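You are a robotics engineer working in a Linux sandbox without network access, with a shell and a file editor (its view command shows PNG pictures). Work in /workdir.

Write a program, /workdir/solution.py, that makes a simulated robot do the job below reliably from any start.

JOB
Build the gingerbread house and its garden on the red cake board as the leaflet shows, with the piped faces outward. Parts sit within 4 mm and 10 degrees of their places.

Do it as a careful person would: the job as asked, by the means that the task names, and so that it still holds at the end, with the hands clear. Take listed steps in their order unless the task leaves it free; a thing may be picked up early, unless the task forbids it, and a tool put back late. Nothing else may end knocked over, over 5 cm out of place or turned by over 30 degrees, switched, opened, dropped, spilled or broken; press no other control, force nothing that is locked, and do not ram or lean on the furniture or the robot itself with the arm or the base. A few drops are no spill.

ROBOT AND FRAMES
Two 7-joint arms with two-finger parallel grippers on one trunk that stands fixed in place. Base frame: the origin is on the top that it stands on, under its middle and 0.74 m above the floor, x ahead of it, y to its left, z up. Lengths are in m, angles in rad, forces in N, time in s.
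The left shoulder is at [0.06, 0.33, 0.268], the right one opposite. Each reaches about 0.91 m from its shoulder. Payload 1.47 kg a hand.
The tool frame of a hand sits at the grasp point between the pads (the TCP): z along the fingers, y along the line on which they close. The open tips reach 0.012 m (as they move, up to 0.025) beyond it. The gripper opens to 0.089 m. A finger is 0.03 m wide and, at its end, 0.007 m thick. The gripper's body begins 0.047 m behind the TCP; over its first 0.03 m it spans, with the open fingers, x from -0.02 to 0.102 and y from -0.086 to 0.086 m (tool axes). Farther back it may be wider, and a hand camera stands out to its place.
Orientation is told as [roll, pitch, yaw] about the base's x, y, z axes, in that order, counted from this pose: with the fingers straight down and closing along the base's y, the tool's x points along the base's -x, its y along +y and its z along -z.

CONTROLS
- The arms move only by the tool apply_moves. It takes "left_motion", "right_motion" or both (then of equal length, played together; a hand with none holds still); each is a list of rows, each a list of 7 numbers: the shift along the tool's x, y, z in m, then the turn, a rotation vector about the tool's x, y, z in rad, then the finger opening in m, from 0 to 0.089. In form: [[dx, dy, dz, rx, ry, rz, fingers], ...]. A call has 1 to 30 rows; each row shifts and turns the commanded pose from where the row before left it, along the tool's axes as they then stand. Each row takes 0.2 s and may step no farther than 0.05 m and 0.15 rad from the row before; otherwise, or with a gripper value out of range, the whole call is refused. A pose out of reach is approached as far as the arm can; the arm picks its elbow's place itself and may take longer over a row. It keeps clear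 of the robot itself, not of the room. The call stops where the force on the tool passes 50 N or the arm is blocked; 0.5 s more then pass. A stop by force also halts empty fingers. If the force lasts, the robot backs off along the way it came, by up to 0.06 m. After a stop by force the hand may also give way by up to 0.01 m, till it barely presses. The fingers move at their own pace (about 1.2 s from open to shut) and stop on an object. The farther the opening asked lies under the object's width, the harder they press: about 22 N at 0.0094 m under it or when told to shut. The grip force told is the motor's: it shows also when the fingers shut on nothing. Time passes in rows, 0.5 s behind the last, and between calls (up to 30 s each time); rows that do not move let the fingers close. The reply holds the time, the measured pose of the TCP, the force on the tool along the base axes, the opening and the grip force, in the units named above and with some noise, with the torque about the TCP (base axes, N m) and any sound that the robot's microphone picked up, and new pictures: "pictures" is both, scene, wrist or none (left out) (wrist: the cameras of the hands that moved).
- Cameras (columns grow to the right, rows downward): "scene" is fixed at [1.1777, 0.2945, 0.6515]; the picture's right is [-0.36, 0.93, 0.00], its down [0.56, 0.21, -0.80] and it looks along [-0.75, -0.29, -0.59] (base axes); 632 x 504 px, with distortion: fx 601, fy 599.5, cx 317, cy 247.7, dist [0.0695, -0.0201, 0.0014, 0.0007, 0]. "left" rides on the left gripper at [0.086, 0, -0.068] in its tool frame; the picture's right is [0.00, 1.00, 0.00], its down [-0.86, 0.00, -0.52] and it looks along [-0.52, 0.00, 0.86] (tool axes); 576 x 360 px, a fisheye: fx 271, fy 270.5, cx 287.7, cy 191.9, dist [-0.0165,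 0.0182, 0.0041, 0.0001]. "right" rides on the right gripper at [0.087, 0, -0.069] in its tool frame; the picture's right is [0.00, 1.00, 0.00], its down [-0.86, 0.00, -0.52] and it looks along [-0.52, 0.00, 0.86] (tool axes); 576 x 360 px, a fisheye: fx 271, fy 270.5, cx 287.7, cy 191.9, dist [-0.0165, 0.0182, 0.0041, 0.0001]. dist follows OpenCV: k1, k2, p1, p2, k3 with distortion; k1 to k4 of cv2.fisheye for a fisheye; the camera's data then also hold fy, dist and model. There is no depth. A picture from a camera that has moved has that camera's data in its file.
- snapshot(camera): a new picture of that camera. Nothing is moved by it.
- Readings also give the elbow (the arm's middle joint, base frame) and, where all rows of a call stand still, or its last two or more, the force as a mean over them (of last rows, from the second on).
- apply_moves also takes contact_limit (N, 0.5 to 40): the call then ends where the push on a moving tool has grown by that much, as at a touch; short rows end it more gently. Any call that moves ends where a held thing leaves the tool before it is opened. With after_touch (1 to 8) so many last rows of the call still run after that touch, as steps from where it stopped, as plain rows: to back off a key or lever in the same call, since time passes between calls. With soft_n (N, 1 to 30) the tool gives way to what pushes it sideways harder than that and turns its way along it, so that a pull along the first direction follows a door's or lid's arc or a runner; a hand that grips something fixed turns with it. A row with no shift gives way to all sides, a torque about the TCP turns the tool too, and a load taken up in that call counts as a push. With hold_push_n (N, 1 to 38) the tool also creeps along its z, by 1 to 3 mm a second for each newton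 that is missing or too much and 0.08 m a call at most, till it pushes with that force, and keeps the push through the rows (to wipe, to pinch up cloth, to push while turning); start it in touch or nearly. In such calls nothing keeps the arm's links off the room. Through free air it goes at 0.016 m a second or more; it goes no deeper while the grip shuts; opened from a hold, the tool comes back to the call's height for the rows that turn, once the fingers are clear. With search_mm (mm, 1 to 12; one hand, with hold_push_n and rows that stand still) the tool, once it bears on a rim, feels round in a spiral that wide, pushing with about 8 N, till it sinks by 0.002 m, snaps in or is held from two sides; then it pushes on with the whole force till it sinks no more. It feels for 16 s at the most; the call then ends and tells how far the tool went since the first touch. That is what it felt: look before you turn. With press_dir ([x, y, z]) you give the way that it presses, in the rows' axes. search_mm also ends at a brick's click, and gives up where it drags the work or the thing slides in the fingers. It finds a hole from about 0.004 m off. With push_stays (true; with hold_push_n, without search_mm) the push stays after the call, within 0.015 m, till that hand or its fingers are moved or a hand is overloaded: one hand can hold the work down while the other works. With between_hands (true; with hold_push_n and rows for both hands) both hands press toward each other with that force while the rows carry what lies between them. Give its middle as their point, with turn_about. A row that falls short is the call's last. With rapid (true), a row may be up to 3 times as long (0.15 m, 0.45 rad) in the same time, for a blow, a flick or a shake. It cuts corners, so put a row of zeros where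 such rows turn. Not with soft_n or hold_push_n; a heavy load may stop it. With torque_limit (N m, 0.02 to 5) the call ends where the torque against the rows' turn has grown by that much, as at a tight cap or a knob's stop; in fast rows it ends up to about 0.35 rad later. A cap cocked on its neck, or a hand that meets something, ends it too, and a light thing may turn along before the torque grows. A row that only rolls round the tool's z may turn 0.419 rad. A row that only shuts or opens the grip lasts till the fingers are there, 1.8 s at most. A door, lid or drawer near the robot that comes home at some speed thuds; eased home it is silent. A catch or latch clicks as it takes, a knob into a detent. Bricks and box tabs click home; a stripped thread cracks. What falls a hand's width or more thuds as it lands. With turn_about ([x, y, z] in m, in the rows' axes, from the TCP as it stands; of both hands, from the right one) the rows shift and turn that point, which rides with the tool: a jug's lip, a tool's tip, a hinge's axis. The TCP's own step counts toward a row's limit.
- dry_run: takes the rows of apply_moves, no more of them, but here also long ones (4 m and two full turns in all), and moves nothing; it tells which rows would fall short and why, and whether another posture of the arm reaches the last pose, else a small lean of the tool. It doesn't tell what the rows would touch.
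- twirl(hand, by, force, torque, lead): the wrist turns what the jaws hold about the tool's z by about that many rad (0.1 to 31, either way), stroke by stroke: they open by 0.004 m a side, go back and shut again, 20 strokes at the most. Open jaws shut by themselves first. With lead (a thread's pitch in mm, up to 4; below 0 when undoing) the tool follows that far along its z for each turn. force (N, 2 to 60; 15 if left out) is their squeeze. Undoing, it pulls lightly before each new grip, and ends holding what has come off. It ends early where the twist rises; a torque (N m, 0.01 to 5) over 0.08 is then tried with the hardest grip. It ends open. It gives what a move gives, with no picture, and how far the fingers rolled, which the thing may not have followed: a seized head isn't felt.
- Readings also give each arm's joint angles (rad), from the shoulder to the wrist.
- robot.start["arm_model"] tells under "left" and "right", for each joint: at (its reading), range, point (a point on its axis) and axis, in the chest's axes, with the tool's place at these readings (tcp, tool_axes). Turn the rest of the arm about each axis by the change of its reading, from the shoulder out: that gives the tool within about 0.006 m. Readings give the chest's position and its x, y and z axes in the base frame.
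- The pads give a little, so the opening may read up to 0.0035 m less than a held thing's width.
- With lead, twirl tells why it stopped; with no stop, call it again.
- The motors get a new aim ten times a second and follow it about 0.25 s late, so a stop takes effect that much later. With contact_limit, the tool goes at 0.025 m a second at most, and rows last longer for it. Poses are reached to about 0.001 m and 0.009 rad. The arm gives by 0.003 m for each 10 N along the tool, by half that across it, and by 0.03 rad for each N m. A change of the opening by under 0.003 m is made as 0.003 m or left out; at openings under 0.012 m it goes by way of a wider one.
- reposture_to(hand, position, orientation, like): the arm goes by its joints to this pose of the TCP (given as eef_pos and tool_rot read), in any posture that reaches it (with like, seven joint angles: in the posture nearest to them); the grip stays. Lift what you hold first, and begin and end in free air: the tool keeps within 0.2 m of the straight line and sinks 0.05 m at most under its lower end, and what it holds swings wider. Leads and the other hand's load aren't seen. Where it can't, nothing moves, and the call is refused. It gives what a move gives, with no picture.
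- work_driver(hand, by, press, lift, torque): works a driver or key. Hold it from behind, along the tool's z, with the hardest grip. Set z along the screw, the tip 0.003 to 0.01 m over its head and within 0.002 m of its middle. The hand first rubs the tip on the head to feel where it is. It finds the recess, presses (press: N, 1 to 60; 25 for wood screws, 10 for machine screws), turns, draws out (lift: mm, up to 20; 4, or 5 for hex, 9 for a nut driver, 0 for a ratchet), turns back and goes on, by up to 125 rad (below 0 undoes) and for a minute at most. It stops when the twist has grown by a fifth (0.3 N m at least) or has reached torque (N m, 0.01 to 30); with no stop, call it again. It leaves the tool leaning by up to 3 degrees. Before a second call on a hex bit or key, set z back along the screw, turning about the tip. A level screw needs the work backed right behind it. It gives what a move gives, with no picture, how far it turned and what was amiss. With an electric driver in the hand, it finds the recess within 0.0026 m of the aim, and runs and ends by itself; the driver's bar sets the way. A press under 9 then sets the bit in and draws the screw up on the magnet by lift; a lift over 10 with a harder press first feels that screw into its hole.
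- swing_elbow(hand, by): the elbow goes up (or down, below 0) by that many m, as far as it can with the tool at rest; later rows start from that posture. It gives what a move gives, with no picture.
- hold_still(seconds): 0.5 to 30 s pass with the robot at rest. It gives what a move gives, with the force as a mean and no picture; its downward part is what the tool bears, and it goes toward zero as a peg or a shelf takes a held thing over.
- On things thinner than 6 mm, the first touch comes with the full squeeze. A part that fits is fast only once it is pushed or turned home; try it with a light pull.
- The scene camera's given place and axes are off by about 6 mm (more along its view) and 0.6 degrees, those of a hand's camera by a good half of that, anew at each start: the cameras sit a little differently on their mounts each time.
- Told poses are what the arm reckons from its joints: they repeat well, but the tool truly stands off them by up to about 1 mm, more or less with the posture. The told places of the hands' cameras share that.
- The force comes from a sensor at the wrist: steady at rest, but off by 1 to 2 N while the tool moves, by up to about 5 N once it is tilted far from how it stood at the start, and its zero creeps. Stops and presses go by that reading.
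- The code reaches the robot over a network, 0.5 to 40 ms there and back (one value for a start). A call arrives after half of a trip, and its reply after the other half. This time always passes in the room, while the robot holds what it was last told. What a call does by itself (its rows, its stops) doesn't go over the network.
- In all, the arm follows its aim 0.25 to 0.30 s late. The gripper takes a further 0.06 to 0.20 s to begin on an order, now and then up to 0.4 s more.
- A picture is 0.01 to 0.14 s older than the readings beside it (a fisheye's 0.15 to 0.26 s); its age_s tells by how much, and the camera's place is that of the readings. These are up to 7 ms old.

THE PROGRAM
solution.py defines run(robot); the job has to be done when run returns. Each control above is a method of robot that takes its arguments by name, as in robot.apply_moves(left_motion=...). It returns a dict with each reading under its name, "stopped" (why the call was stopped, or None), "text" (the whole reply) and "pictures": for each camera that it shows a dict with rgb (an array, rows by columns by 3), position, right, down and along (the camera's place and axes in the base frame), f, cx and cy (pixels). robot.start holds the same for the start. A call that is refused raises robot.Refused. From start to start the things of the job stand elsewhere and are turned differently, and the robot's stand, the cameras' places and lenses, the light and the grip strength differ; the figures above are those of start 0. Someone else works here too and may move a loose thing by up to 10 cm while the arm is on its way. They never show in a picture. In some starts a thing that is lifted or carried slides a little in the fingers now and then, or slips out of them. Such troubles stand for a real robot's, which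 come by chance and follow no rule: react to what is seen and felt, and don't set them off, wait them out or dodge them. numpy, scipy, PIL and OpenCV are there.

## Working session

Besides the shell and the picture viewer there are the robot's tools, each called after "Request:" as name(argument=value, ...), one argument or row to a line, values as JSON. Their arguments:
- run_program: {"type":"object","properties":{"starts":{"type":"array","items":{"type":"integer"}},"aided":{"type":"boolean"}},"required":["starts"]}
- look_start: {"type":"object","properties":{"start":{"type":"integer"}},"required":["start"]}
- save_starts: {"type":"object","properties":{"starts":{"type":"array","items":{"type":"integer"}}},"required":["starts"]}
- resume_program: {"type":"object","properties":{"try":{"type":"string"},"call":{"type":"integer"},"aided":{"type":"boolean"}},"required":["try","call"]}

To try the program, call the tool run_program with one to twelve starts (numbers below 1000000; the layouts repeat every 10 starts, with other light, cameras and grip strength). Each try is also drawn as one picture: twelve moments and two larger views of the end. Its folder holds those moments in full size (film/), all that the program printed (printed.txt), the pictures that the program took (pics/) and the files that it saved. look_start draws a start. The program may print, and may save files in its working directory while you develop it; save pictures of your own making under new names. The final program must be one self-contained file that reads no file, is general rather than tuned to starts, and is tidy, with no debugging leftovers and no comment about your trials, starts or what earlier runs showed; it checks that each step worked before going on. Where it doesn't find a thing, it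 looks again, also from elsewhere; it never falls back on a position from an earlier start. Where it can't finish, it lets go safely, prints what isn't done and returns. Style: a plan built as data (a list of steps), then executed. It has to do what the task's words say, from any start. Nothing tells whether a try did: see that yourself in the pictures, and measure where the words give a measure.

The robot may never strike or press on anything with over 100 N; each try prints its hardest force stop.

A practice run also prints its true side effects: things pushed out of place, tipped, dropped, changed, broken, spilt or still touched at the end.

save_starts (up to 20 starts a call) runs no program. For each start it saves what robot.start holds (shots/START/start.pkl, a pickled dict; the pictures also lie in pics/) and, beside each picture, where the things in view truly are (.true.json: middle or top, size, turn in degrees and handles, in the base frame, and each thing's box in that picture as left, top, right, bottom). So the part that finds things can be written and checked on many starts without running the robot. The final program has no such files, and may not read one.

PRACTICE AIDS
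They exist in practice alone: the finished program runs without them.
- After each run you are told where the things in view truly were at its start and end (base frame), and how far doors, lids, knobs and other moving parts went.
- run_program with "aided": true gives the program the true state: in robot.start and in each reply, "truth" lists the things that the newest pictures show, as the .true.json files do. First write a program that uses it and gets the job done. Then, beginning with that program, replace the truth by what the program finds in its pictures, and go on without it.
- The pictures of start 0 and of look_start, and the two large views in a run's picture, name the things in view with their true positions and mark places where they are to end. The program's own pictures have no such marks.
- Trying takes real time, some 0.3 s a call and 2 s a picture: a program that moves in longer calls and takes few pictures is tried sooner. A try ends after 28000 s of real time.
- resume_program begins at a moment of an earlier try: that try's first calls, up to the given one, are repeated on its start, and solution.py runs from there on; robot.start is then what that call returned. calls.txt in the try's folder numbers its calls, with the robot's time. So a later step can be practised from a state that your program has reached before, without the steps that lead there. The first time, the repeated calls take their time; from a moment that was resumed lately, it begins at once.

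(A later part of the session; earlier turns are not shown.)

View /workdir/v/slip221.png

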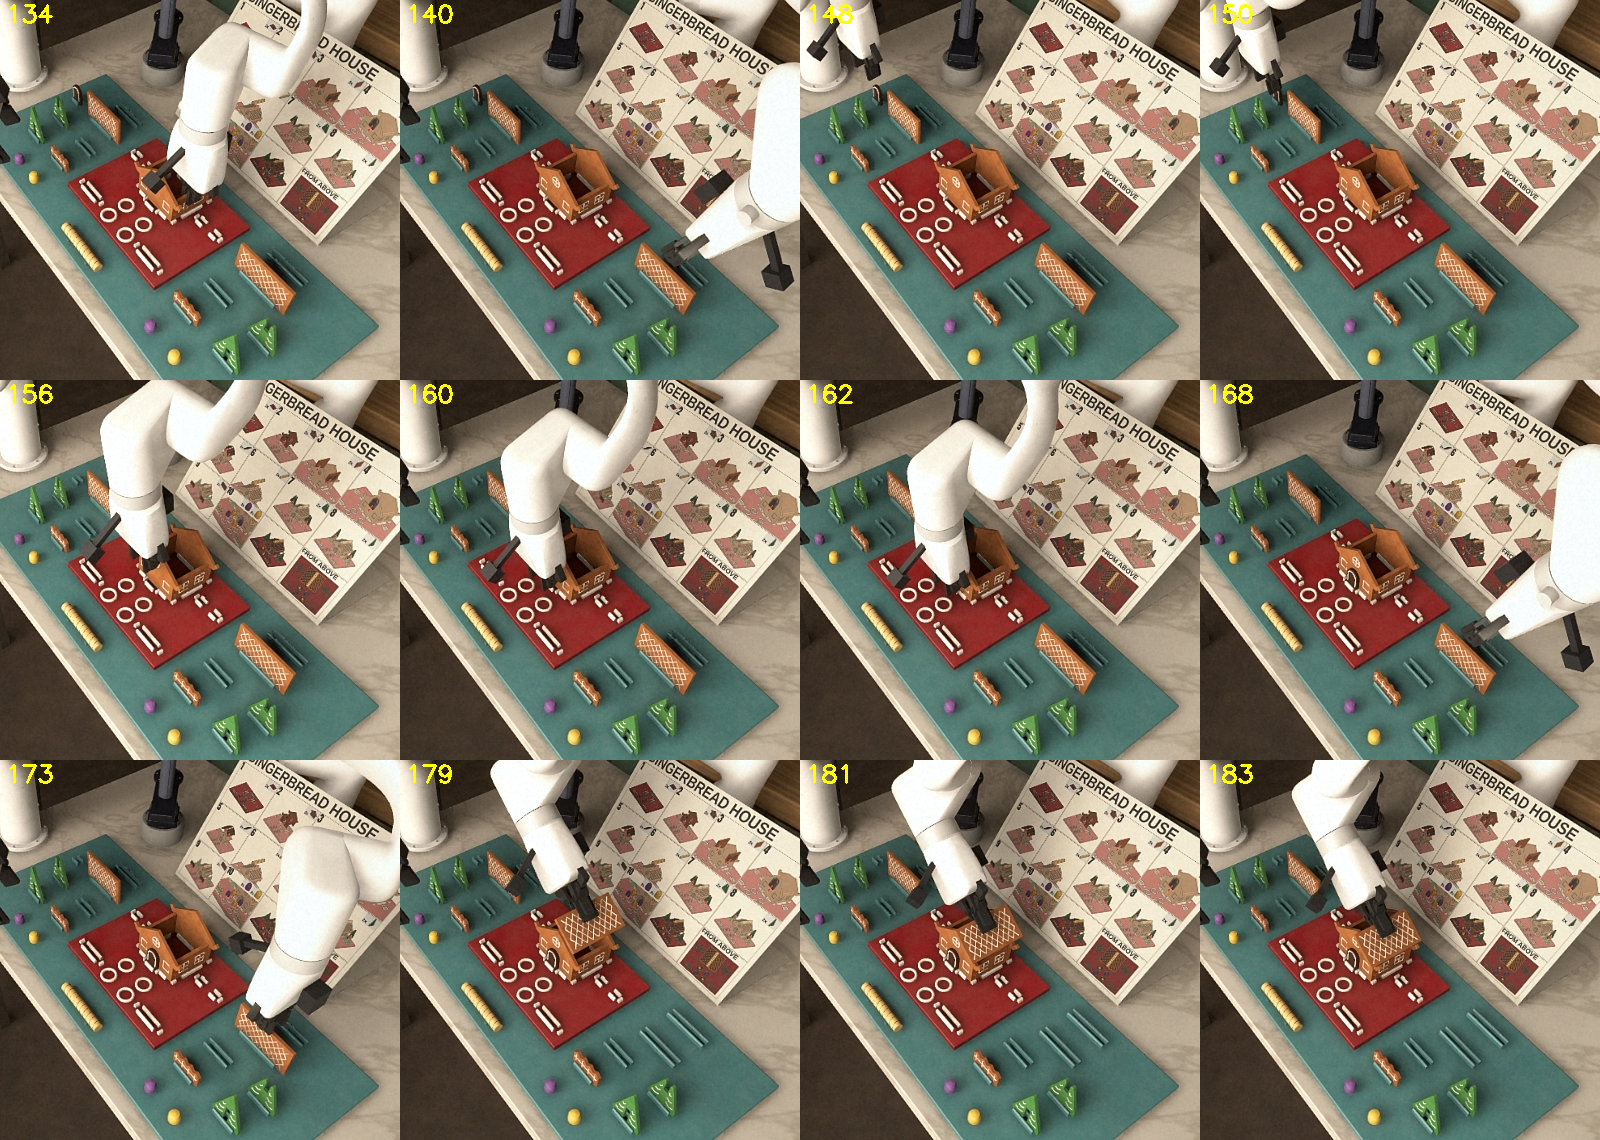

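```bash
cd /workdir/runs/042_start221; python - <<'E'
import cv2, numpy as np
ks=[194,196,220,223,229,231,237,239,241,247,252,272]
ims=[]
for k in ks:
    im=cv2.imread(f'pics/{k:03d}_scene.png')[40:320,150:450]
    im=cv2.resize(im,None,fx=1.33,fy=1.33,interpolation=cv2.INTER_CUBIC)
    cv2.putText(im,str(k),(5,22),0,.8,(0,255,255),2); ims.append(im)
rows=[np.hstack(ims[i:i+4]) for i in range(0,12,4)]
cv2.imwrite('/workdir/v/slip221b.png',np.vstack(rows))
E
sed -n 194,280p calls.txt | awk '{printf "%s:%s:%s  ", $1,$2,substr($4,1,3)}'
```

```text
194:382.6:app  195:383.3:app  196:385.3:app  197:386.5:app  198:387.2:rep  199:388.0:app  200:392.6:app  201:394.2:app  202:395.0:app  203:399.6:app  204:400.4:rep  205:401.4:rep  206:401.5:dry  207:407.2:app  208:407.9:app  209:410.3:app  210:411.1:app  211:413.7:app  212:414.9:app  213:415.6:app  214:416.8:app  215:421.8:app  216:422.5:app  217:424.4:app  218:425.2:app  219:427.9:app  220:428.6:app  221:430.1:app  222:430.8:app  223:432.4:app  224:436.1:app  225:437.2:rep  226:437.9:app  227:440.6:rep  228:440.6:dry  229:445.9:app  230:446.7:app  231:447.5:app  232:449.9:app  233:450.8:app  234:451.6:app  235:452.6:app  236:453.3:app  237:454.3:app  238:455.0:app  239:456.0:app  240:456.7:app  241:457.7:app  242:458.5:app  243:459.4:app  244:460.2:app  245:461.3:app  246:462.1:app  247:463.3:app  248:464.0:app  249:465.2:app  250:470.2:app  251:471.0:app  252:472.9:app  253:473.6:app  254:476.4:app  255:477.2:app  256:479.1:app  257:479.8:app  258:481.4:app  259:489.3:app  260:490.1:app  261:490.9:app  262:499.5:app  263:500.6:swi  264:502.0:rep  265:502.8:rep  266:502.8:dry  267:508.3:app  268:509.1:app  269:512.2:app  270:513.0:app  271:515.9:app  272:516.8:app  273:517.6:app  274:518.7:app  275:519.5:app  276:520.4:app  277:521.2:app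  278:522.1:app  279:522.9:app  280:523.9:app  
```

View /workdir/v/slip221b.png

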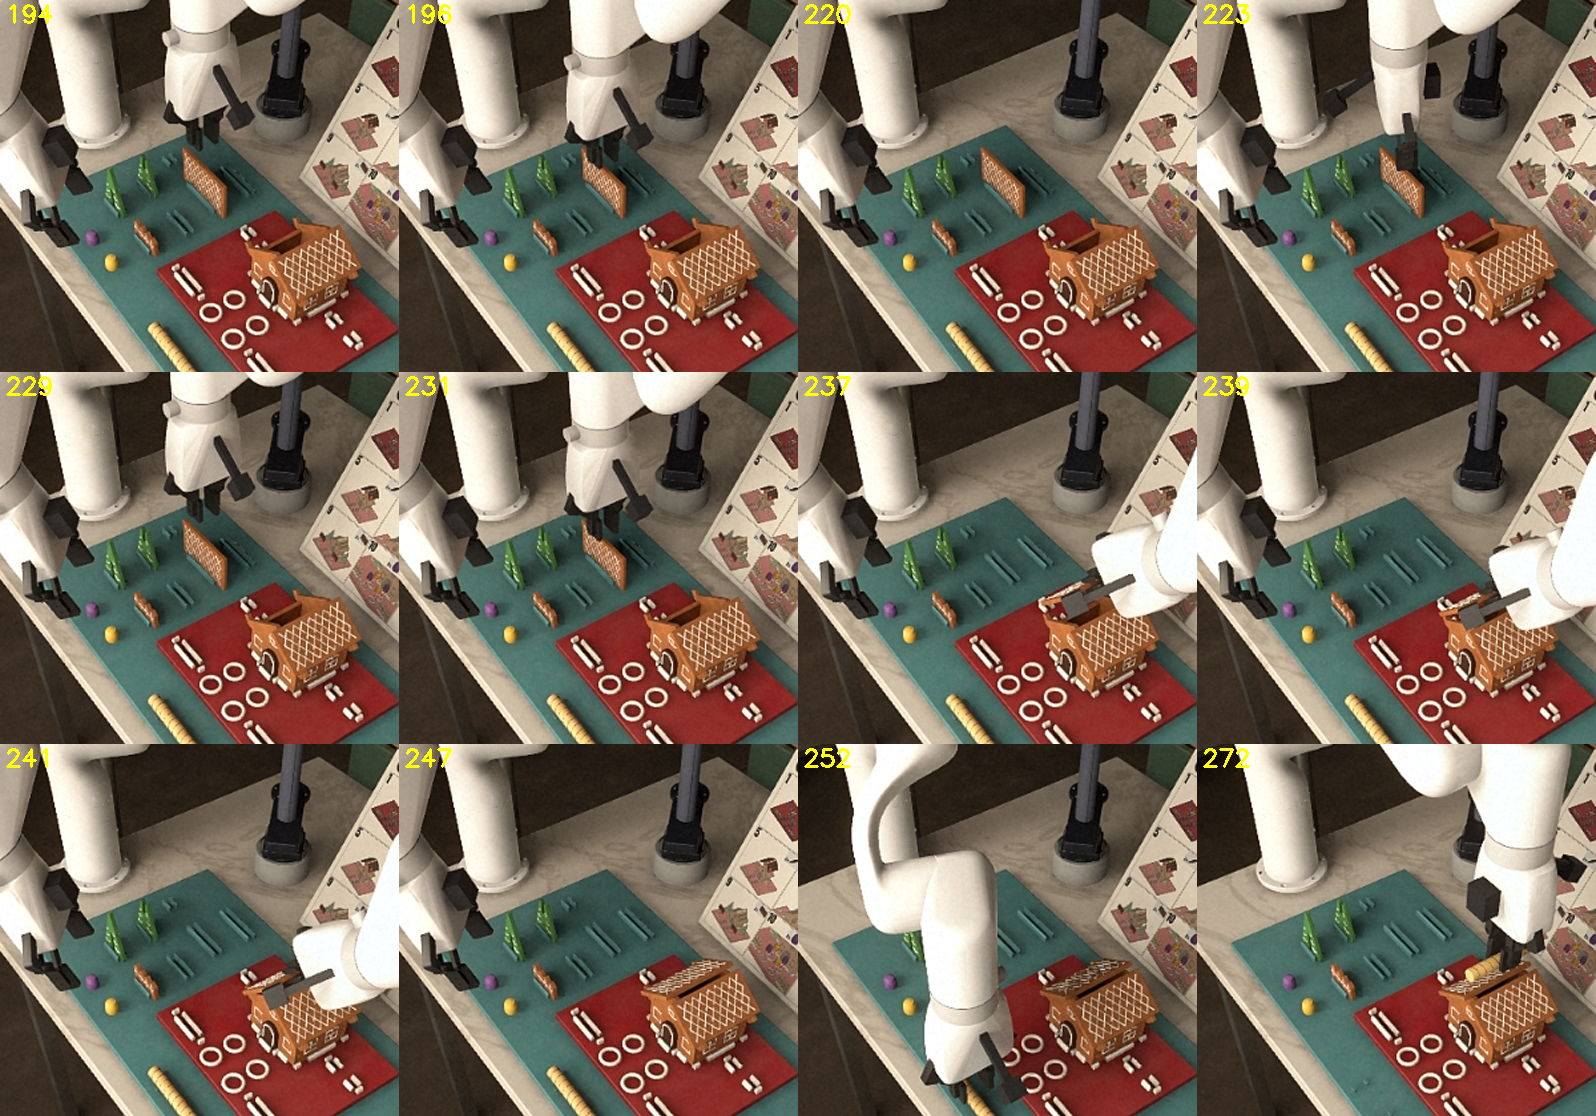

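```bash
cd /workdir; grep -n -i -E "open\(|imwrite|imread|pickle|truth|debug|np\.save|np\.load|sleep|trial|earlier run|start [0-9]" solution.py; python -m pyflakes solution.py 2>&1 | head; sed -n 1,200p solution.py
```

```text
591:    def trial(guess):
598:    results = [trial(last_seen.pose), trial(landed(last_seen, others))]
600:        results += [trial(guess) for view in views for patch in stray_patches(view, last_seen, others)
python3.13: No module named pyflakes
"""Builds the gingerbread house and its garden on the cake board, in the leaflet's order.

Every thing is modelled as convex pieces. The same models are fitted to the pictures to find
where things are, and checked against the hands to choose grasps and paths.
"""
from contextlib import suppress
from dataclasses import dataclass
from functools import lru_cache
from itertools import product

import cv2
import numpy as np
from scipy.ndimage import map_coordinates
from scipy.spatial import ConvexHull
from scipy.spatial.distance import cdist
from scipy.spatial.transform import Rotation

MM = 0.001
DEG = np.pi / 180
inv = np.linalg.inv
norm = np.linalg.norm


# ---------------------------------------------------------------- poses and solids

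def pose(rotation=np.eye(3), position=(0, 0, 0)):
    matrix = np.eye(4)
    matrix[:3, :3] = rotation
    matrix[:3, 3] = position
    return matrix


def shift(x=0.0, y=0.0, z=0.0):
    """A translation, given in millimetres."""
    return pose(position=np.array([x, y, z]) * MM)


def turn(axis, degrees):
    return twist(np.r_[0, 0, 0, np.eye(3)["xyz".index(axis)] * degrees * DEG])


def twist(vector):
    """The pose with this translation and rotation vector."""
    return pose(cv2.Rodrigues(np.array(vector[3:6], float))[0], vector[:3])


def rotvec(matrix):
    return Rotation.from_matrix(matrix[:3, :3]).as_rotvec()


def moved(matrix, points):
    return np.asarray(points) @ matrix[:3, :3].T + matrix[:3, 3]


def unit(vectors):
    return vectors / (norm(vectors, axis=-1, keepdims=True) + 1e-12)


def about(point, matrix):
    """The same motion, carried out about the given point."""
    return pose(position=point) @ matrix @ pose(position=-np.asarray(point))


def pointing(start, end):
    """A pose at the start with its z toward the end."""
    return twist(np.r_[start, np.pi * unit(unit(end - start) + (0, 0, 1))])


def box(xs, ys, zs):
    return np.array(list(product(xs, ys, zs)), float)


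def along_segment(a, b, spacing):
    count = max(1, int(round(norm(b - a) / spacing)))
    return a + np.outer((np.arange(count) + 0.5) / count, b - a)


class Shape:
    """A solid of convex pieces (corner lists in mm), with lines of piping on it."""

    def __init__(self, colour, pieces, piping=(), spacing=3.0):
        self.colour = colour
        self.pieces = pieces = [np.array(piece, float) * MM for piece in pieces]
        self.corners = np.vstack(pieces)
        self.low, self.high = self.corners.min(0), self.corners.max(0)
        self.centre = (self.low + self.high) / 2
        self.radius = norm(self.corners - self.centre, axis=1).max()
        self.middles = np.array([(p.min(0) + p.max(0)) / 2 for p in pieces])
        self.radii = np.array([norm(p - m, axis=1).max() for p, m in zip(pieces, self.middles)])
        faces, edges = [], []
        for piece in pieces:
            hull = ConvexHull(piece)
            faces.append(np.unique(hull.equations.round(7), axis=0))
            for face, neighbours in enumerate(hull.neighbors):
                for corner, other in enumerate(neighbours):
                    normals = hull.equations[[face, other], :3]
                    if other > face and normals[0] @ normals[1] < 0.9999:
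                        a, b = piece[np.delete(hull.simplices[face], corner)]
                        edges += [(p, unit(b - a), *normals) for p in along_segment(a, b, spacing * MM)]
        most = max(map(len, faces))
        self.planes = np.array([np.resize(planes, (most, 4)) for planes in faces])
        self.edges = np.array(edges)  # point, tangent and the two faces' normals
        self.points = np.vstack([self.corners, self.edges[:, 0]])
        strokes = [(a, b) for line in piping for a, b in zip(line[:-1] * MM, line[1:] * MM)]
        self.piping = np.array([(p, unit(b - a)) for a, b in strokes
                                for p in along_segment(a, b, 4 * MM)]).reshape(-1, 2, 3)

    def cast(self, origin, rays):
        """How far each unit ray goes until it meets the solid."""
        depth = np.full(len(rays), np.inf)
        offsets = self.middles - origin
        ray, piece = np.nonzero((offsets ** 2).sum(1) - (rays @ offsets.T) ** 2 < self.radii ** 2)
        slope = np.einsum("pkj,pj->pk", self.planes[piece, :, :3], rays[ray]) + 1e-15
        reach = -(self.planes @ np.r_[origin, 1])[piece] / slope
        enter = np.where(slope < 0, reach, -np.inf).max(1)
        hit = (enter > 0) & (enter < np.where(slope > 0, reach, np.inf).min(1))
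        np.minimum.at(depth, ray[hit], enter[hit])
        return depth

    def distance(self, points, limit):
        """Each point's distance from the solid (negative inside), up to the limit."""
        result = np.full(len(points), limit)
        near = np.nonzero(((points > self.low - limit) & (points < self.high + limit)).all(1))[0]
        point, piece = np.nonzero(norm(points[near, None] - self.middles, axis=2) < self.radii + limit)
        planes = self.planes[piece]
        height = np.einsum("pkj,pj->pk", planes[..., :3], points[near[point]]) + planes[..., 3]
        np.minimum.at(result, near[point], height.max(1))
        return result


@dataclass(eq=False)
class Body:
    """A shape at a pose in the base frame."""
    shape: Shape
    pose: np.ndarray

    @property
    def centre(self):
        return moved(self.pose, self.shape.centre)

    @property
    def points(self):
        return moved(self.pose, self.shape.points)


def gap(body, others, limit=0.01):
    """The least distance between a body and the others, up to the limit."""
    least = limit
    for other in others:
        if norm(body.centre - other.centre) < body.shape.radius + other.shape.radius + limit:
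            relative = inv(other.pose) @ body.pose
            least = min(least, other.shape.distance(moved(relative, body.shape.points), limit).min(),
                        body.shape.distance(moved(inv(relative), other.shape.points), limit).min())
    return least


def cast(bodies, origin, rays):
    """The index of the body that each ray meets first (-1 for none), and how far off."""
    depth, index = np.full(len(rays), np.inf), np.full(len(rays), -1)
    for number, body in enumerate(bodies):
        offset = body.centre - origin
        near = np.nonzero(offset @ offset - (rays @ offset) ** 2 < body.shape.radius ** 2)[0]
        if len(near):
            reach = body.shape.cast(moved(inv(body.pose), origin), rays[near] @ body.pose[:3, :3])
            closer = reach < depth[near]
            depth[near[closer]], index[near[closer]] = reach[closer], number
    return index, depth


# ---------------------------------------------------------------- the kit (millimetres)
# Board frame: origin on the table under the board's middle, x along it, y toward its back.
# Part frame: origin in the middle of the foot, x along a biscuit, its piped face toward -y.

TRAY_TOP, BOARD_TOP, HALF_THICK, ROOF_PITCH = 10, 22, 3.5, 35
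MIDDLE = 42.4  # y of the house's middle; its front gable stands at y = 0


def mirrored(points):
    return [(-x, z) for x, z in points]


def pair(points):
    return [points, mirrored(points)]


def symmetric(half):
    return half + mirrored(half)[::-1]


def arc(z, radius, start, stop):
    return [(radius * np.cos(a), z + radius * np.sin(a)) for a in np.arange(start, stop + 1, 30) * DEG]


def window(left, right, low, high):
    return [(left, low), (right, low), (right, high), (left, high), (left, low)]


def biscuit(colour, outlines, lines, piped_faces=(-1,)):
    pieces = [[(x, y, z) for x, z in outline for y in (-HALF_THICK, HALF_THICK)] for outline in outlines]
    piping = [np.array([(x, face * (HALF_THICK + 0.4), z) for x, z in line])
```

```bash
cd /workdir; sed -n 1000,1475p solution.py
```

```text
    Step("front left drop", PURPLE_DROP, on_board(-27, -88.2), in_ring=True),
    Step("front right drop", YELLOW_DROP, on_board(27, -88.2), in_ring=True),
]
TRIES = 5  # for each step
PROBES = [(0, 0)] + [spot for mm in (1.2, 2.4) for spot in ((-mm, 0), (mm, 0), (0, -mm), (0, mm))]  # in a ring

# Where each hand waits and watches the board, and from where it measures the board first (board frame).
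LOOKOUTS = {"right": shift(-190, -195, 150) @ downward(-128, -22), "left": shift(250, 50, 170) @ downward(5, -22)}
ASIDE = {"right": shift(-20, -880, 200) @ downward(-120), "left": shift(560, 370, 280) @ downward(50)}  # base frame
SHOULDER_BOUND = -65  # turned farther (board frame), the left shoulder's housing would brush the leaflet
SEARCH_SPOTS = [(0, -60, 0), (0, 110, 0), (-230, -60, 0), (230, -60, 0), (-230, 90, 0), (230, 90, 0)]
SURVEYS = {"right": [(-60, -70, -110), (60, 20, -20), (-30, 80, 90), (-150, 0, 150)],
           "left": [(130, 20, 10), (60, -80, -70), (-80, -50, -150), (-60, 70, -220)]}


# ---------------------------------------------------------------- building

@dataclass(eq=False)
class Move:
    """One way to bring a part to its goal."""
    arm: Arm
    grip: Grip
    pick: np.ndarray  # the tool in the part's frame
    goal: np.ndarray  # the part's pose in the place's frame


def clear_of(shape, tool, width):
    """The move back along the tool that takes the fingers well clear of a part; the tool is in the part's frame."""
    return shift(z=moved(inv(tool), shape.corners)[:, 2].min() / MM - fingertip(width) - 14)


class Builder:
    def __init__(self, robot):
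        self.link = Link(robot)
        self.arms = [Arm(self.link, side) for side in ("left", "right")]
        self.scene_camera = Camera()
        self.board, self.guides = Body(BOARD, np.eye(4)), Body(GUIDES, np.eye(4))
        self.tray, self.racks = Body(TRAY, np.eye(4)), Body(RACKS, np.eye(4))
        self.room = [Body(TABLE, np.eye(4)), Body(LEAFLET, np.eye(4))]
        self.parts = [Body(shape, shift(x, y, TRAY_TOP)) for shape, x, y, _ in PACKING]
        self.scene = [self.board, self.guides, self.tray, self.racks, *self.room, *self.parts]
        self.placed = {}  # step: part
        self.astray = set()  # parts that have to be looked for

    def other(self, arm):
        return self.arms[arm is self.arms[0]]

    def robot_bodies(self):
        return [body for arm in self.arms for body in (arm.hand, *arm.limbs)]

    # ------------------------------------------------------------ looking

    def photograph(self):
        rows = {f"{arm.side}_motion": arm.rows([arm.aim.pose]) for arm in self.arms}
        pictures = self.link.call("apply_moves", **rows, pictures="both")["pictures"]
        cameras = {arm.side: arm.camera for arm in self.arms} | {"scene": self.scene_camera}
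        views = [View(pictures[name], camera, self.robot_bodies()) for name, camera in cameras.items()]
        for arm in self.arms:
            arm.error = np.eye(4)
            if arm.load:
                arm.load.pose = arm.tool @ arm.hold
        return views

    def look(self):
        """Takes pictures and follows the board in them, with all that stands on it."""
        views, riders = self.photograph(), [self.board, self.guides, *self.placed.values()]
        heading = rotvec(self.board.pose)[2] / DEG
        for reaches in ((6, 3), (12, 6, 3, 3)):
            loose = Unknown(self.board.pose, (5, 5, 0), (0, 0, 2), riders)
            found = fit(views, [self.board, self.guides], self.scene, [loose], reaches)
            if agreement(found, self.guides)[0] > 0.6:
                return views
            motion = board_guess(views, heading + np.arange(-45, 46, 3)) @ inv(self.board.pose)
            for body in riders:
                body.pose = motion @ body.pose
        raise Hitch("the board is not to be seen")

    def measure(self, views, loose, reaches=(6, 4, 3)):
        """Fits the hands against the board, and with them the loose unknowns' parts. Returns the marks."""
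        told = [view.told for view in views]
        unknowns = [Unknown(pose(position=arm.tool[:3, 3]), 0.4, 0.05, [arm.load] if arm.load else [], [view])
                    for arm, view in zip(self.arms, views)]
        unknowns.append(Unknown(self.board.pose, 0.3, 0, views=views[2:]))
        parts = [part for unknown in loose for part in unknown.bodies]
        found = fit(views, [self.board, self.guides, *parts], self.scene, unknowns + loose, reaches)
        for arm, view, before in zip(self.arms, views, told):
            arm.error = view.told @ inv(before) @ arm.error
            if arm.load:
                arm.hold = inv(arm.tool) @ arm.load.pose
        return found

    def look_at(self, part):
        """Measures a part where it rests. Tells how well the pictures bear it out."""
        loose = Unknown(pose(position=part.centre), (3, 3, 0.3), (0.5, 0.5, 2), [part])
        return agreement(self.measure(self.look(), [loose]), part)[0]

    def look_in_hand(self, arm, mate=None, in_doubt=False):
        """Measures how the part sits in the fingers, and how its mate stands if it is to slide onto one.
        It may have slid down, or any way once it has met something, which only a good view of it can tell."""
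        views, part = self.look(), arm.load
        pads = arm.tool @ shift(z=15) @ turn("y", np.arctan2(-arm.tool[2, 0], -arm.tool[2, 2]) / DEG)
        unknowns = [Unknown(pads, 0.15, 0.15, [part])]
        if mate:
            unknowns = [Unknown(pads, (0.5, 0.15, 0.3), (0.15, 1.5, 0.15), [part]),
                        Unknown(mate.pose, (0.5, 0.5, 0), (0.7, 0, 0.3), [mate])]
        best, seen = agreement(self.measure(views, unknowns), part)
        for mm, degrees in [(0.3, 0.8)] + [(3, 5)] * (in_doubt and seen >= 60):
            loose = Unknown(pads, (mm, 0.1, 4), (0.1, degrees, 0.1), [part])
            share, count = agreement(fit(views, [part], self.scene, [loose], (16, 10, 6, 4, 3)), part)
            if share > 0.45 and (share - best) * count > 5 and (in_doubt or loose.total[2] > MM):
                fit(views, [part], self.scene, [Unknown(pads, (0.3, 0.1, 2), (0.1, 2, 0.1), [part])], (4, 3, 3))
                best, arm.hold = share, inv(arm.tool) @ part.pose
            part.pose = arm.tool @ arm.hold

    def find(self, part):
        """Looks for a part that is not where it was: from afar, from above the tray if need be, then close by."""
        tilts, last_seen = KINDS[part.shape].tilts, part.pose
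        for spot in [None, part.centre, *moved(self.tray.pose, np.array(SEARCH_SPOTS) * MM)]:
            if spot is not None:
                self.hover(spot, 190)
            if locate(self.look(), part, tilts, self.scene) > 0.45:
                self.hover(part.centre, 125)
                if locate(self.look(), part, tilts, self.scene) > 0.55:
                    return True
            part.pose = last_seen
        return False

    def find_kit(self):
        """Finds the board with the scene camera. Tells whether the picture bears it out."""
        view = self.photograph()[2]
        motion = board_guess([view], range(0, 360, 3)) @ inv(self.board.pose)
        for body in self.scene:
            body.pose = motion @ body.pose
        return agreement(self.calibrate([view], (12, 6, 3)), self.guides)[0] > 0.6

    def survey(self):
        """Finds the kit, and how each camera sits on its mount."""
        if not self.find_kit():
            for arm in self.arms:
                arm.follow(arm.sweep(*(at_least(0.35, tool) for tool in (arm.tool, ASIDE[arm.side]))))
            self.scene_camera = Camera()
            if not self.find_kit():
                raise Hitch("the board is not to be seen")
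        self.arms[0].bound = rotvec(self.tray.pose)[2] + SHOULDER_BOUND * DEG
        views = []
        for arm in self.arms:
            self.travel(arm, self.board.pose @ shift(z=130) @ LOOKOUTS[arm.side])
            arm.unwind()
        for arm in self.arms:
            for x, y, heading in SURVEYS[arm.side]:
                self.travel(arm, self.board.pose @ shift(x, y, 135) @ downward(heading))
                views.append(View(arm.pause(pictures="wrist")["pictures"][arm.side], arm.camera, self.robot_bodies()))
            self.park(arm)
        self.calibrate(views + self.photograph(), (20, 12, 6, 3, 3))

    def calibrate(self, views, reaches):
        cameras = dict.fromkeys(view.camera for view in views)
        unknowns = [Unknown(self.board.pose, (20, 20, 0), (0, 0, 5), self.scene)]
        unknowns += [Unknown(None, 5, 0.6, camera=camera) for camera in cameras]
        unknowns += [Unknown(self.board.pose, 0.4, 0.02, views=[view for view in views if view.camera is camera])
                     for camera in cameras]
        unknowns += [Unknown(view.pose, 0.1, 0.02, views=[view]) for view in views]
        return fit(views, [self.board, self.guides, *self.parts], self.scene, unknowns, reaches)

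    # ------------------------------------------------------------ moving

    def strain(self, arm, tool):
        """The arm's own strain, and more as its upper arm sinks toward the leaflet's upper edge."""
        upper_arm = moved(inv(self.tray.pose), along_segment(*arm.skeleton(tool)[:2], 0.01)) / MM
        clearance = norm(upper_arm[:, 1:] - LEAFLET_TOP, axis=1).min() - ARM_RADIUS
        return arm.strain(tool) + (max(0, 16 - clearance) / 8) ** 2

    def route(self, arm, end):
        """Poses across to above the end, at the lowest height that is clear of everything."""
        others = [body for body in self.scene if body is not arm.load] + [self.other(arm).hand]
        openings = np.linspace(arm.width, arm.opening, 1 + int(abs(arm.width - arm.opening) + 18) // 20)

        def carried(tool):
            load = [Body(arm.load.shape, shift(z=-slid) @ tool @ arm.hold) for slid in (0, 10) if arm.load]
            return load + [Body(hand_shape(round(opening)), tool) for opening in openings]

        for level in np.arange(min(arm.tool[2, 3], end[2, 3]), 0.4, 0.012):
            across = arm.sweep(at_least(level, arm.tool), at_least(level, end))
            if all(gap(body, others, 0.01) >= 0.01
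                   for tool in [across[0]] + in_steps(across, 16, 10) for body in carried(tool)):
                return across
        raise Hitch("no free way for the hand")

    def cross(self, arm, end):
        """Goes over everything to above the end. Tells how many mm are left to go down."""
        across = self.route(arm, end)
        if not arm.follow(across, 20 if arm.load else 35):
            raise Hitch("the hand was held up on its way")
        arm.raise_elbow()
        return apart(across[-1], end)[0]

    def travel(self, arm, end):
        if self.cross(arm, end) > 0.5 and not arm.feel([end]):
            raise Hitch("the hand met something on its way down")

    def approach(self, arm, target):
        """Travels to the pose that target() gives, with a look at the board before going down.
        Tells whether it got there without a touch."""
        for _ in range(3):
            end = target()
            if self.cross(arm, end) > 15:
                self.look()
            if apart(end, target())[0] < 4:
                break
        return arm.feel([target()])

    def berths(self, arm, *busy):
        """Where an arm may wait: first its lookout, unless the other one needs that room to get to these poses."""
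        other = self.other(arm)
        taken = np.vstack([other.outline(tool) for tool in (other.tool, *busy)])
        return sorted([self.tray.pose @ LOOKOUTS[arm.side], ASIDE[arm.side]],
                      key=lambda tool: cdist(arm.outline(tool), taken).min() < 0.18)

    def park(self, arm, berth=None):
        berth = self.berths(arm)[0] if berth is None else berth
        if apart(arm.tool, berth)[0] > 10:
            arm.opening = WIDEST
            self.travel(arm, berth)
            arm.unwind()

    def park_both(self):
        for arm in sorted(self.arms, key=lambda arm: apart(arm.tool, self.board.pose)[0]):
            self.park(arm)

    def make_room(self, arm, *tools):
        self.park(self.other(arm), self.berths(self.other(arm), *tools)[0])

    def hover(self, point, height):
        """Brings the camera of the handier arm to look at a point from that height, as far as it gets there."""
        above = shift(*point[:2] / MM, height)
        options = [(arm, above @ downward(arm.bearing(above) / DEG + roll, lean))
                   for arm in self.arms for roll, lean in ((0, 0), (0, 20), (0, 40), (-90, 0), (90, 0))]
        arm, tool = min(options, key=lambda option: self.strain(*option))
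        if self.strain(arm, tool) > 2:
            return
        while gap(Body(hand_shape(WIDEST), tool), self.scene, 0.03) < 0.03:
            tool = shift(z=10) @ tool
        arm.opening = WIDEST
        with suppress(Hitch):
            self.make_room(arm, tool)
            self.travel(arm, tool)

    # ------------------------------------------------------------ one step

    def effort(self, arm, tool, opening, part):
        """What it costs to have the hand there; infinite where it does not fit."""
        strain, others = self.strain(arm, tool), [body for body in self.scene if body is not part]
        if strain > 2:
            return np.inf
        room = min(gap(Body(hand_shape(round(opening)), tool @ shift(z=-back)), others, 0.004) for back in (0, 15))
        return strain + (0.004 - room) * 100 if room > 0.0003 else np.inf

    def choose(self, part, step):
        """The easiest move that a dry run bears out, if any. The other arm is left out of its way."""
        kind, place, options = KINDS[part.shape], self.board.pose @ step.place, []
        for arm, grip in product(self.arms, step.grips or kind.grips):
            picks = [(self.effort(arm, part.pose @ s @ grip.tool, grip.width + 14, part), s) for s in kind.symmetries]
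            if min(cost for cost, _ in picks) == np.inf:
                continue
            puts = [(self.effort(arm, place @ step.entry[-1] @ s @ grip.tool, grip.width + 6, part), s)
                    for s in kind.symmetries]
            for (pick_cost, first), (put_cost, last) in product(picks, puts):
                turning = apart(part.pose @ first, place @ last)[1] / 1000
                distance = norm(part.centre - (self.tray.pose @ LOOKOUTS[arm.side])[:3, 3])
                options.append((pick_cost + put_cost + grip.cost + turning + distance / 10,
                                Move(arm, grip, first @ grip.tool, last @ inv(first))))
        moves = [move for cost, move in sorted(options, key=lambda option: option[0])[:8] if cost < np.inf]
        for choice, move in product((0, 1), moves):
            arm, pick, put = move.arm, part.pose @ move.pick, place @ step.entry[-1] @ move.goal @ move.pick
            ready = pick @ clear_of(part.shape, move.pick, move.grip.width)
            coming, lifted, above = (at_least(put[2, 3] + 0.08, tool) for tool in (ready, pick, put))
            self.park(self.other(arm), self.berths(self.other(arm), lifted, pick, put)[choice])
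            arm.unwind(pick, put)
            if arm.reaches(arm.sweep(arm.told, coming, ready, pick, lifted, above, put)):
                return move
        return None

    def pick(self, part, move):
        arm, above = move.arm, move.pick @ clear_of(part.shape, move.pick, move.grip.width)
        arm.opening = move.grip.width + 14
        if not self.approach(arm, lambda: part.pose @ above) or self.look_at(part) < 0.5:
            raise Hitch("the part is not where it was")
        if not arm.feel([part.pose @ above, part.pose @ move.pick]):
            raise Hitch("the fingers met something")
        kind = KINDS[part.shape]
        if kind.pinch:
            arm.pinch(move.grip.width, kind.squeeze, kind.pinch)
        else:
            arm.grasp(move.grip.width, kind.squeeze)
        if not arm.grips() or abs(arm.width - move.grip.width) > 4:
            raise Hitch("the fingers did not close on the part")
        hold = inv(arm.tool) @ part.pose
        hold[1, 3] = inv(move.pick)[1, 3]
        arm.load, arm.hold, arm.origin = part, hold, arm.tool
        if not arm.follow([shift(z=14) @ arm.tool], 5):
            raise Hitch("the part did not come along")

    def lower(self, arm, path):
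        """Feels along the path; where the part meets a sloping edge, it follows the sideways push.
        Tells whether the part got in between its guides, and whether it met any on the way."""
        steps, unloaded = in_steps(path, 1, 2), arm.reading("contact_force")
        ahead = path
        for touches in range(5):
            arm.feel(ahead, 3, 2.5 if KINDS[arm.load.shape].pinch else 4)
            arm.check_load()
            if apart(arm.tool, steps[-1])[0] < 1.8:
                break
            steps = still_ahead(steps, arm.tool, 2)
            arm.follow([steps[0]] * 3)
            push = arm.reading("contact_force") - unloaded
            if push[2] > 8 or push[2] > 3 and norm(push[:2]) < 0.25 * push[2]:
                break
            nudge = shift(*unit(push[:2]) * min(0.7, 0.4 * norm(push[:2])))
            steps = [nudge @ step for step in steps]
            ahead = steps[:-1:2] + steps[-1:]
        return apart(arm.tool, steps[-1])[0] < 4, touches > 0

    def probe(self, arm, middle):
        """Feels down into a ring, and tells whether the part got in. Pressed on the rim it would tilt and wedge,
        so after a touch it is lifted and tried a little to each side."""
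        heading = turn("z", np.arctan2(middle[1, 0], middle[0, 0]) / DEG)
        for x, y in PROBES:
            end = shift(*moved(heading, (x, y, 0))) @ middle
            arm.feel([shift(z=9) @ end, end], 3)
            arm.check_load()
            if apart(arm.tool, end)[0] < 2.5:
                return True
        return False

    def put(self, step, move):
        """Sets the part at its place. One that has a mate slides the last bit by itself, for the fingers
        cannot go lower than the mate's top."""
        arm, part, mate = move.arm, move.arm.load, self.placed.get(step.onto)
        lowest, slack = (mate.points[:, 2].max() + (fingertip(arm.width) + 1.5) * MM, 16) if mate else (0, 3)

        def path():
            place = self.board.pose @ step.place
            if mate:
                place[:2, 3] = mate.centre[:2]
            return [place @ offset @ move.goal @ inv(arm.hold) for offset in step.entry]

        for attempt in range(4):
            if apart(arm.tool, path()[0])[0] > 15:
                if not self.approach(arm, lambda: path()[0]):
                    arm.follow([shift(z=14) @ arm.tool], 5)
                self.make_room(arm, path()[-1])
            self.look_in_hand(arm, mate, in_doubt=attempt > 0)
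            entry = [at_least(lowest, tool) for tool in path()]
            if apart(arm.tool, entry[0])[0] > 15:
                continue
            if min(gap(Body(arm.hand.shape, tool), self.placed.values()) for tool in entry) < -MM:
                raise Hitch("the part sits too far askew in the fingers")
            seated, touched = (self.probe(arm, entry[-1]), False) if step.in_ring else self.lower(arm, entry)
            if touched or KINDS[part.shape].pinch:  # a lightly held part may ride up in the fingers unfelt
                self.look_in_hand(arm, in_doubt=True)
            else:
                self.look()
            if seated and apart(entry[-1], path()[-1])[0] < slack:
                self.release(arm)
                part.pose = self.board.pose @ step.place @ move.goal
                return
            arm.follow([at_least(entry[0][2, 3], arm.tool)], 5)
        raise Hitch("the part does not go in")

    def release(self, arm):
        part, width = arm.load, arm.width
        arm.set_fingers(width + 6.5)
        arm.load = None
        arm.follow([arm.tool @ clear_of(part.shape, inv(arm.hold), width)], 6)

    def put_back(self, arm):
        arm.raise_elbow()
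        self.travel(arm, shift(z=30) @ arm.origin)
        self.lower(arm, [arm.tool, arm.origin])
        self.release(arm)

    def set_down(self, arm):
        arm.feel([pose(position=(0, 0, -arm.load.points[:, 2].min())) @ arm.tool])
        self.release(arm)

    def withdraw(self, arm):
        """Gets empty fingers out from among the things."""
        arm.load = None
        arm.set_fingers(max(arm.width, arm.opening) + 8)
        arm.follow([arm.tool @ shift(z=-40)], 6)

    def in_place(self, part, step):
        middle = pose(position=part.shape.centre)
        home = self.board.pose @ step.place @ middle
        return any((apart(part.pose @ symmetry @ middle, home) < (3.8, 10)).all()
                   for symmetry in KINDS[part.shape].symmetries)

    def inspect(self):
        """Measures all that is built. A part that is not at its place no longer counts as placed."""
        views = self.look()
        homes = {part: part.pose for part in self.placed.values()}
        found = self.measure(views, [Unknown(pose(position=part.centre), 0.15, 0.2, [part]) for part in homes], (3, 3))
        at_home = {part: agreement(found, part)[0] for part in homes}
        found = self.measure(views, [Unknown(pose(position=part.centre), 1.5, 3, [part]) for part in homes], (4, 3, 3))
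        for step, part in list(self.placed.items()):
            share, count = agreement(found, part)
            gone = (0.6 - share) * count > 20
            if gone or (share - at_home[part]) * count > 15 and not self.in_place(part, step):
                del self.placed[step]
                self.astray.add(part)
            else:
                part.pose = homes[part]

    def bring(self, part, step):
        move = self.choose(part, step)
        if not move and step.stopover:
            self.bring(part, step.stopover)
            move = self.choose(part, step)
        if not move:
            raise Hitch("no hand can bring the part to its place")
        self.astray.add(part)
        self.pick(part, move)
        self.put(step, move)
        self.astray.remove(part)
        self.park_both()

    def carry_out(self, step):
        for part in list(self.astray):
            if self.find(part) or part.shape is not step.shape:
                self.astray.remove(part)
            else:
                raise Hitch("the part is nowhere to be seen")
        self.park_both()
        free = [part for part in self.parts if part.shape is step.shape and part not in self.placed.values()]
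        part = min(free, key=lambda body: round(norm(body.centre - (self.board.pose @ step.place)[:3, 3]), 2))
        if not self.in_place(part, step):
            self.bring(part, step)
        self.placed[step] = part
        self.inspect()

    def clear_hands(self):
        """Leaves both hands empty and away from the work, whatever they were at."""
        for arm in sorted(self.arms, key=lambda arm: arm.tool[2, 3]):
            for way_out in (self.put_back, self.set_down):
                with suppress(Hitch):
                    if arm.load and arm.grips():
                        way_out(arm)
            with suppress(Hitch):
                self.withdraw(arm)
                self.park(arm)

    def build(self, plan):
        """Takes the steps in their order. Before each, and at the end, it mends what has come undone."""
        tries = dict.fromkeys(plan, TRIES)
        for step in plan + plan[-1:]:
            for due in plan[:plan.index(step) + 1]:
                while due not in self.placed and tries[due]:
                    tries[due] -= 1
                    try:
                        self.carry_out(due)
                    except Hitch as hitch:
                        print(f"{due.name}: {hitch}")
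                        self.clear_hands()
            if step not in self.placed:
                return


def run(robot):
    builder = Builder(robot)
    try:
        builder.survey()
        builder.build(PLAN)
    except Hitch as hitch:
        print(hitch)
    undone = [step.name for step in PLAN if step not in builder.placed]
    print("Not done: " + ", ".join(undone) if undone else "The house and its garden are built.")
```

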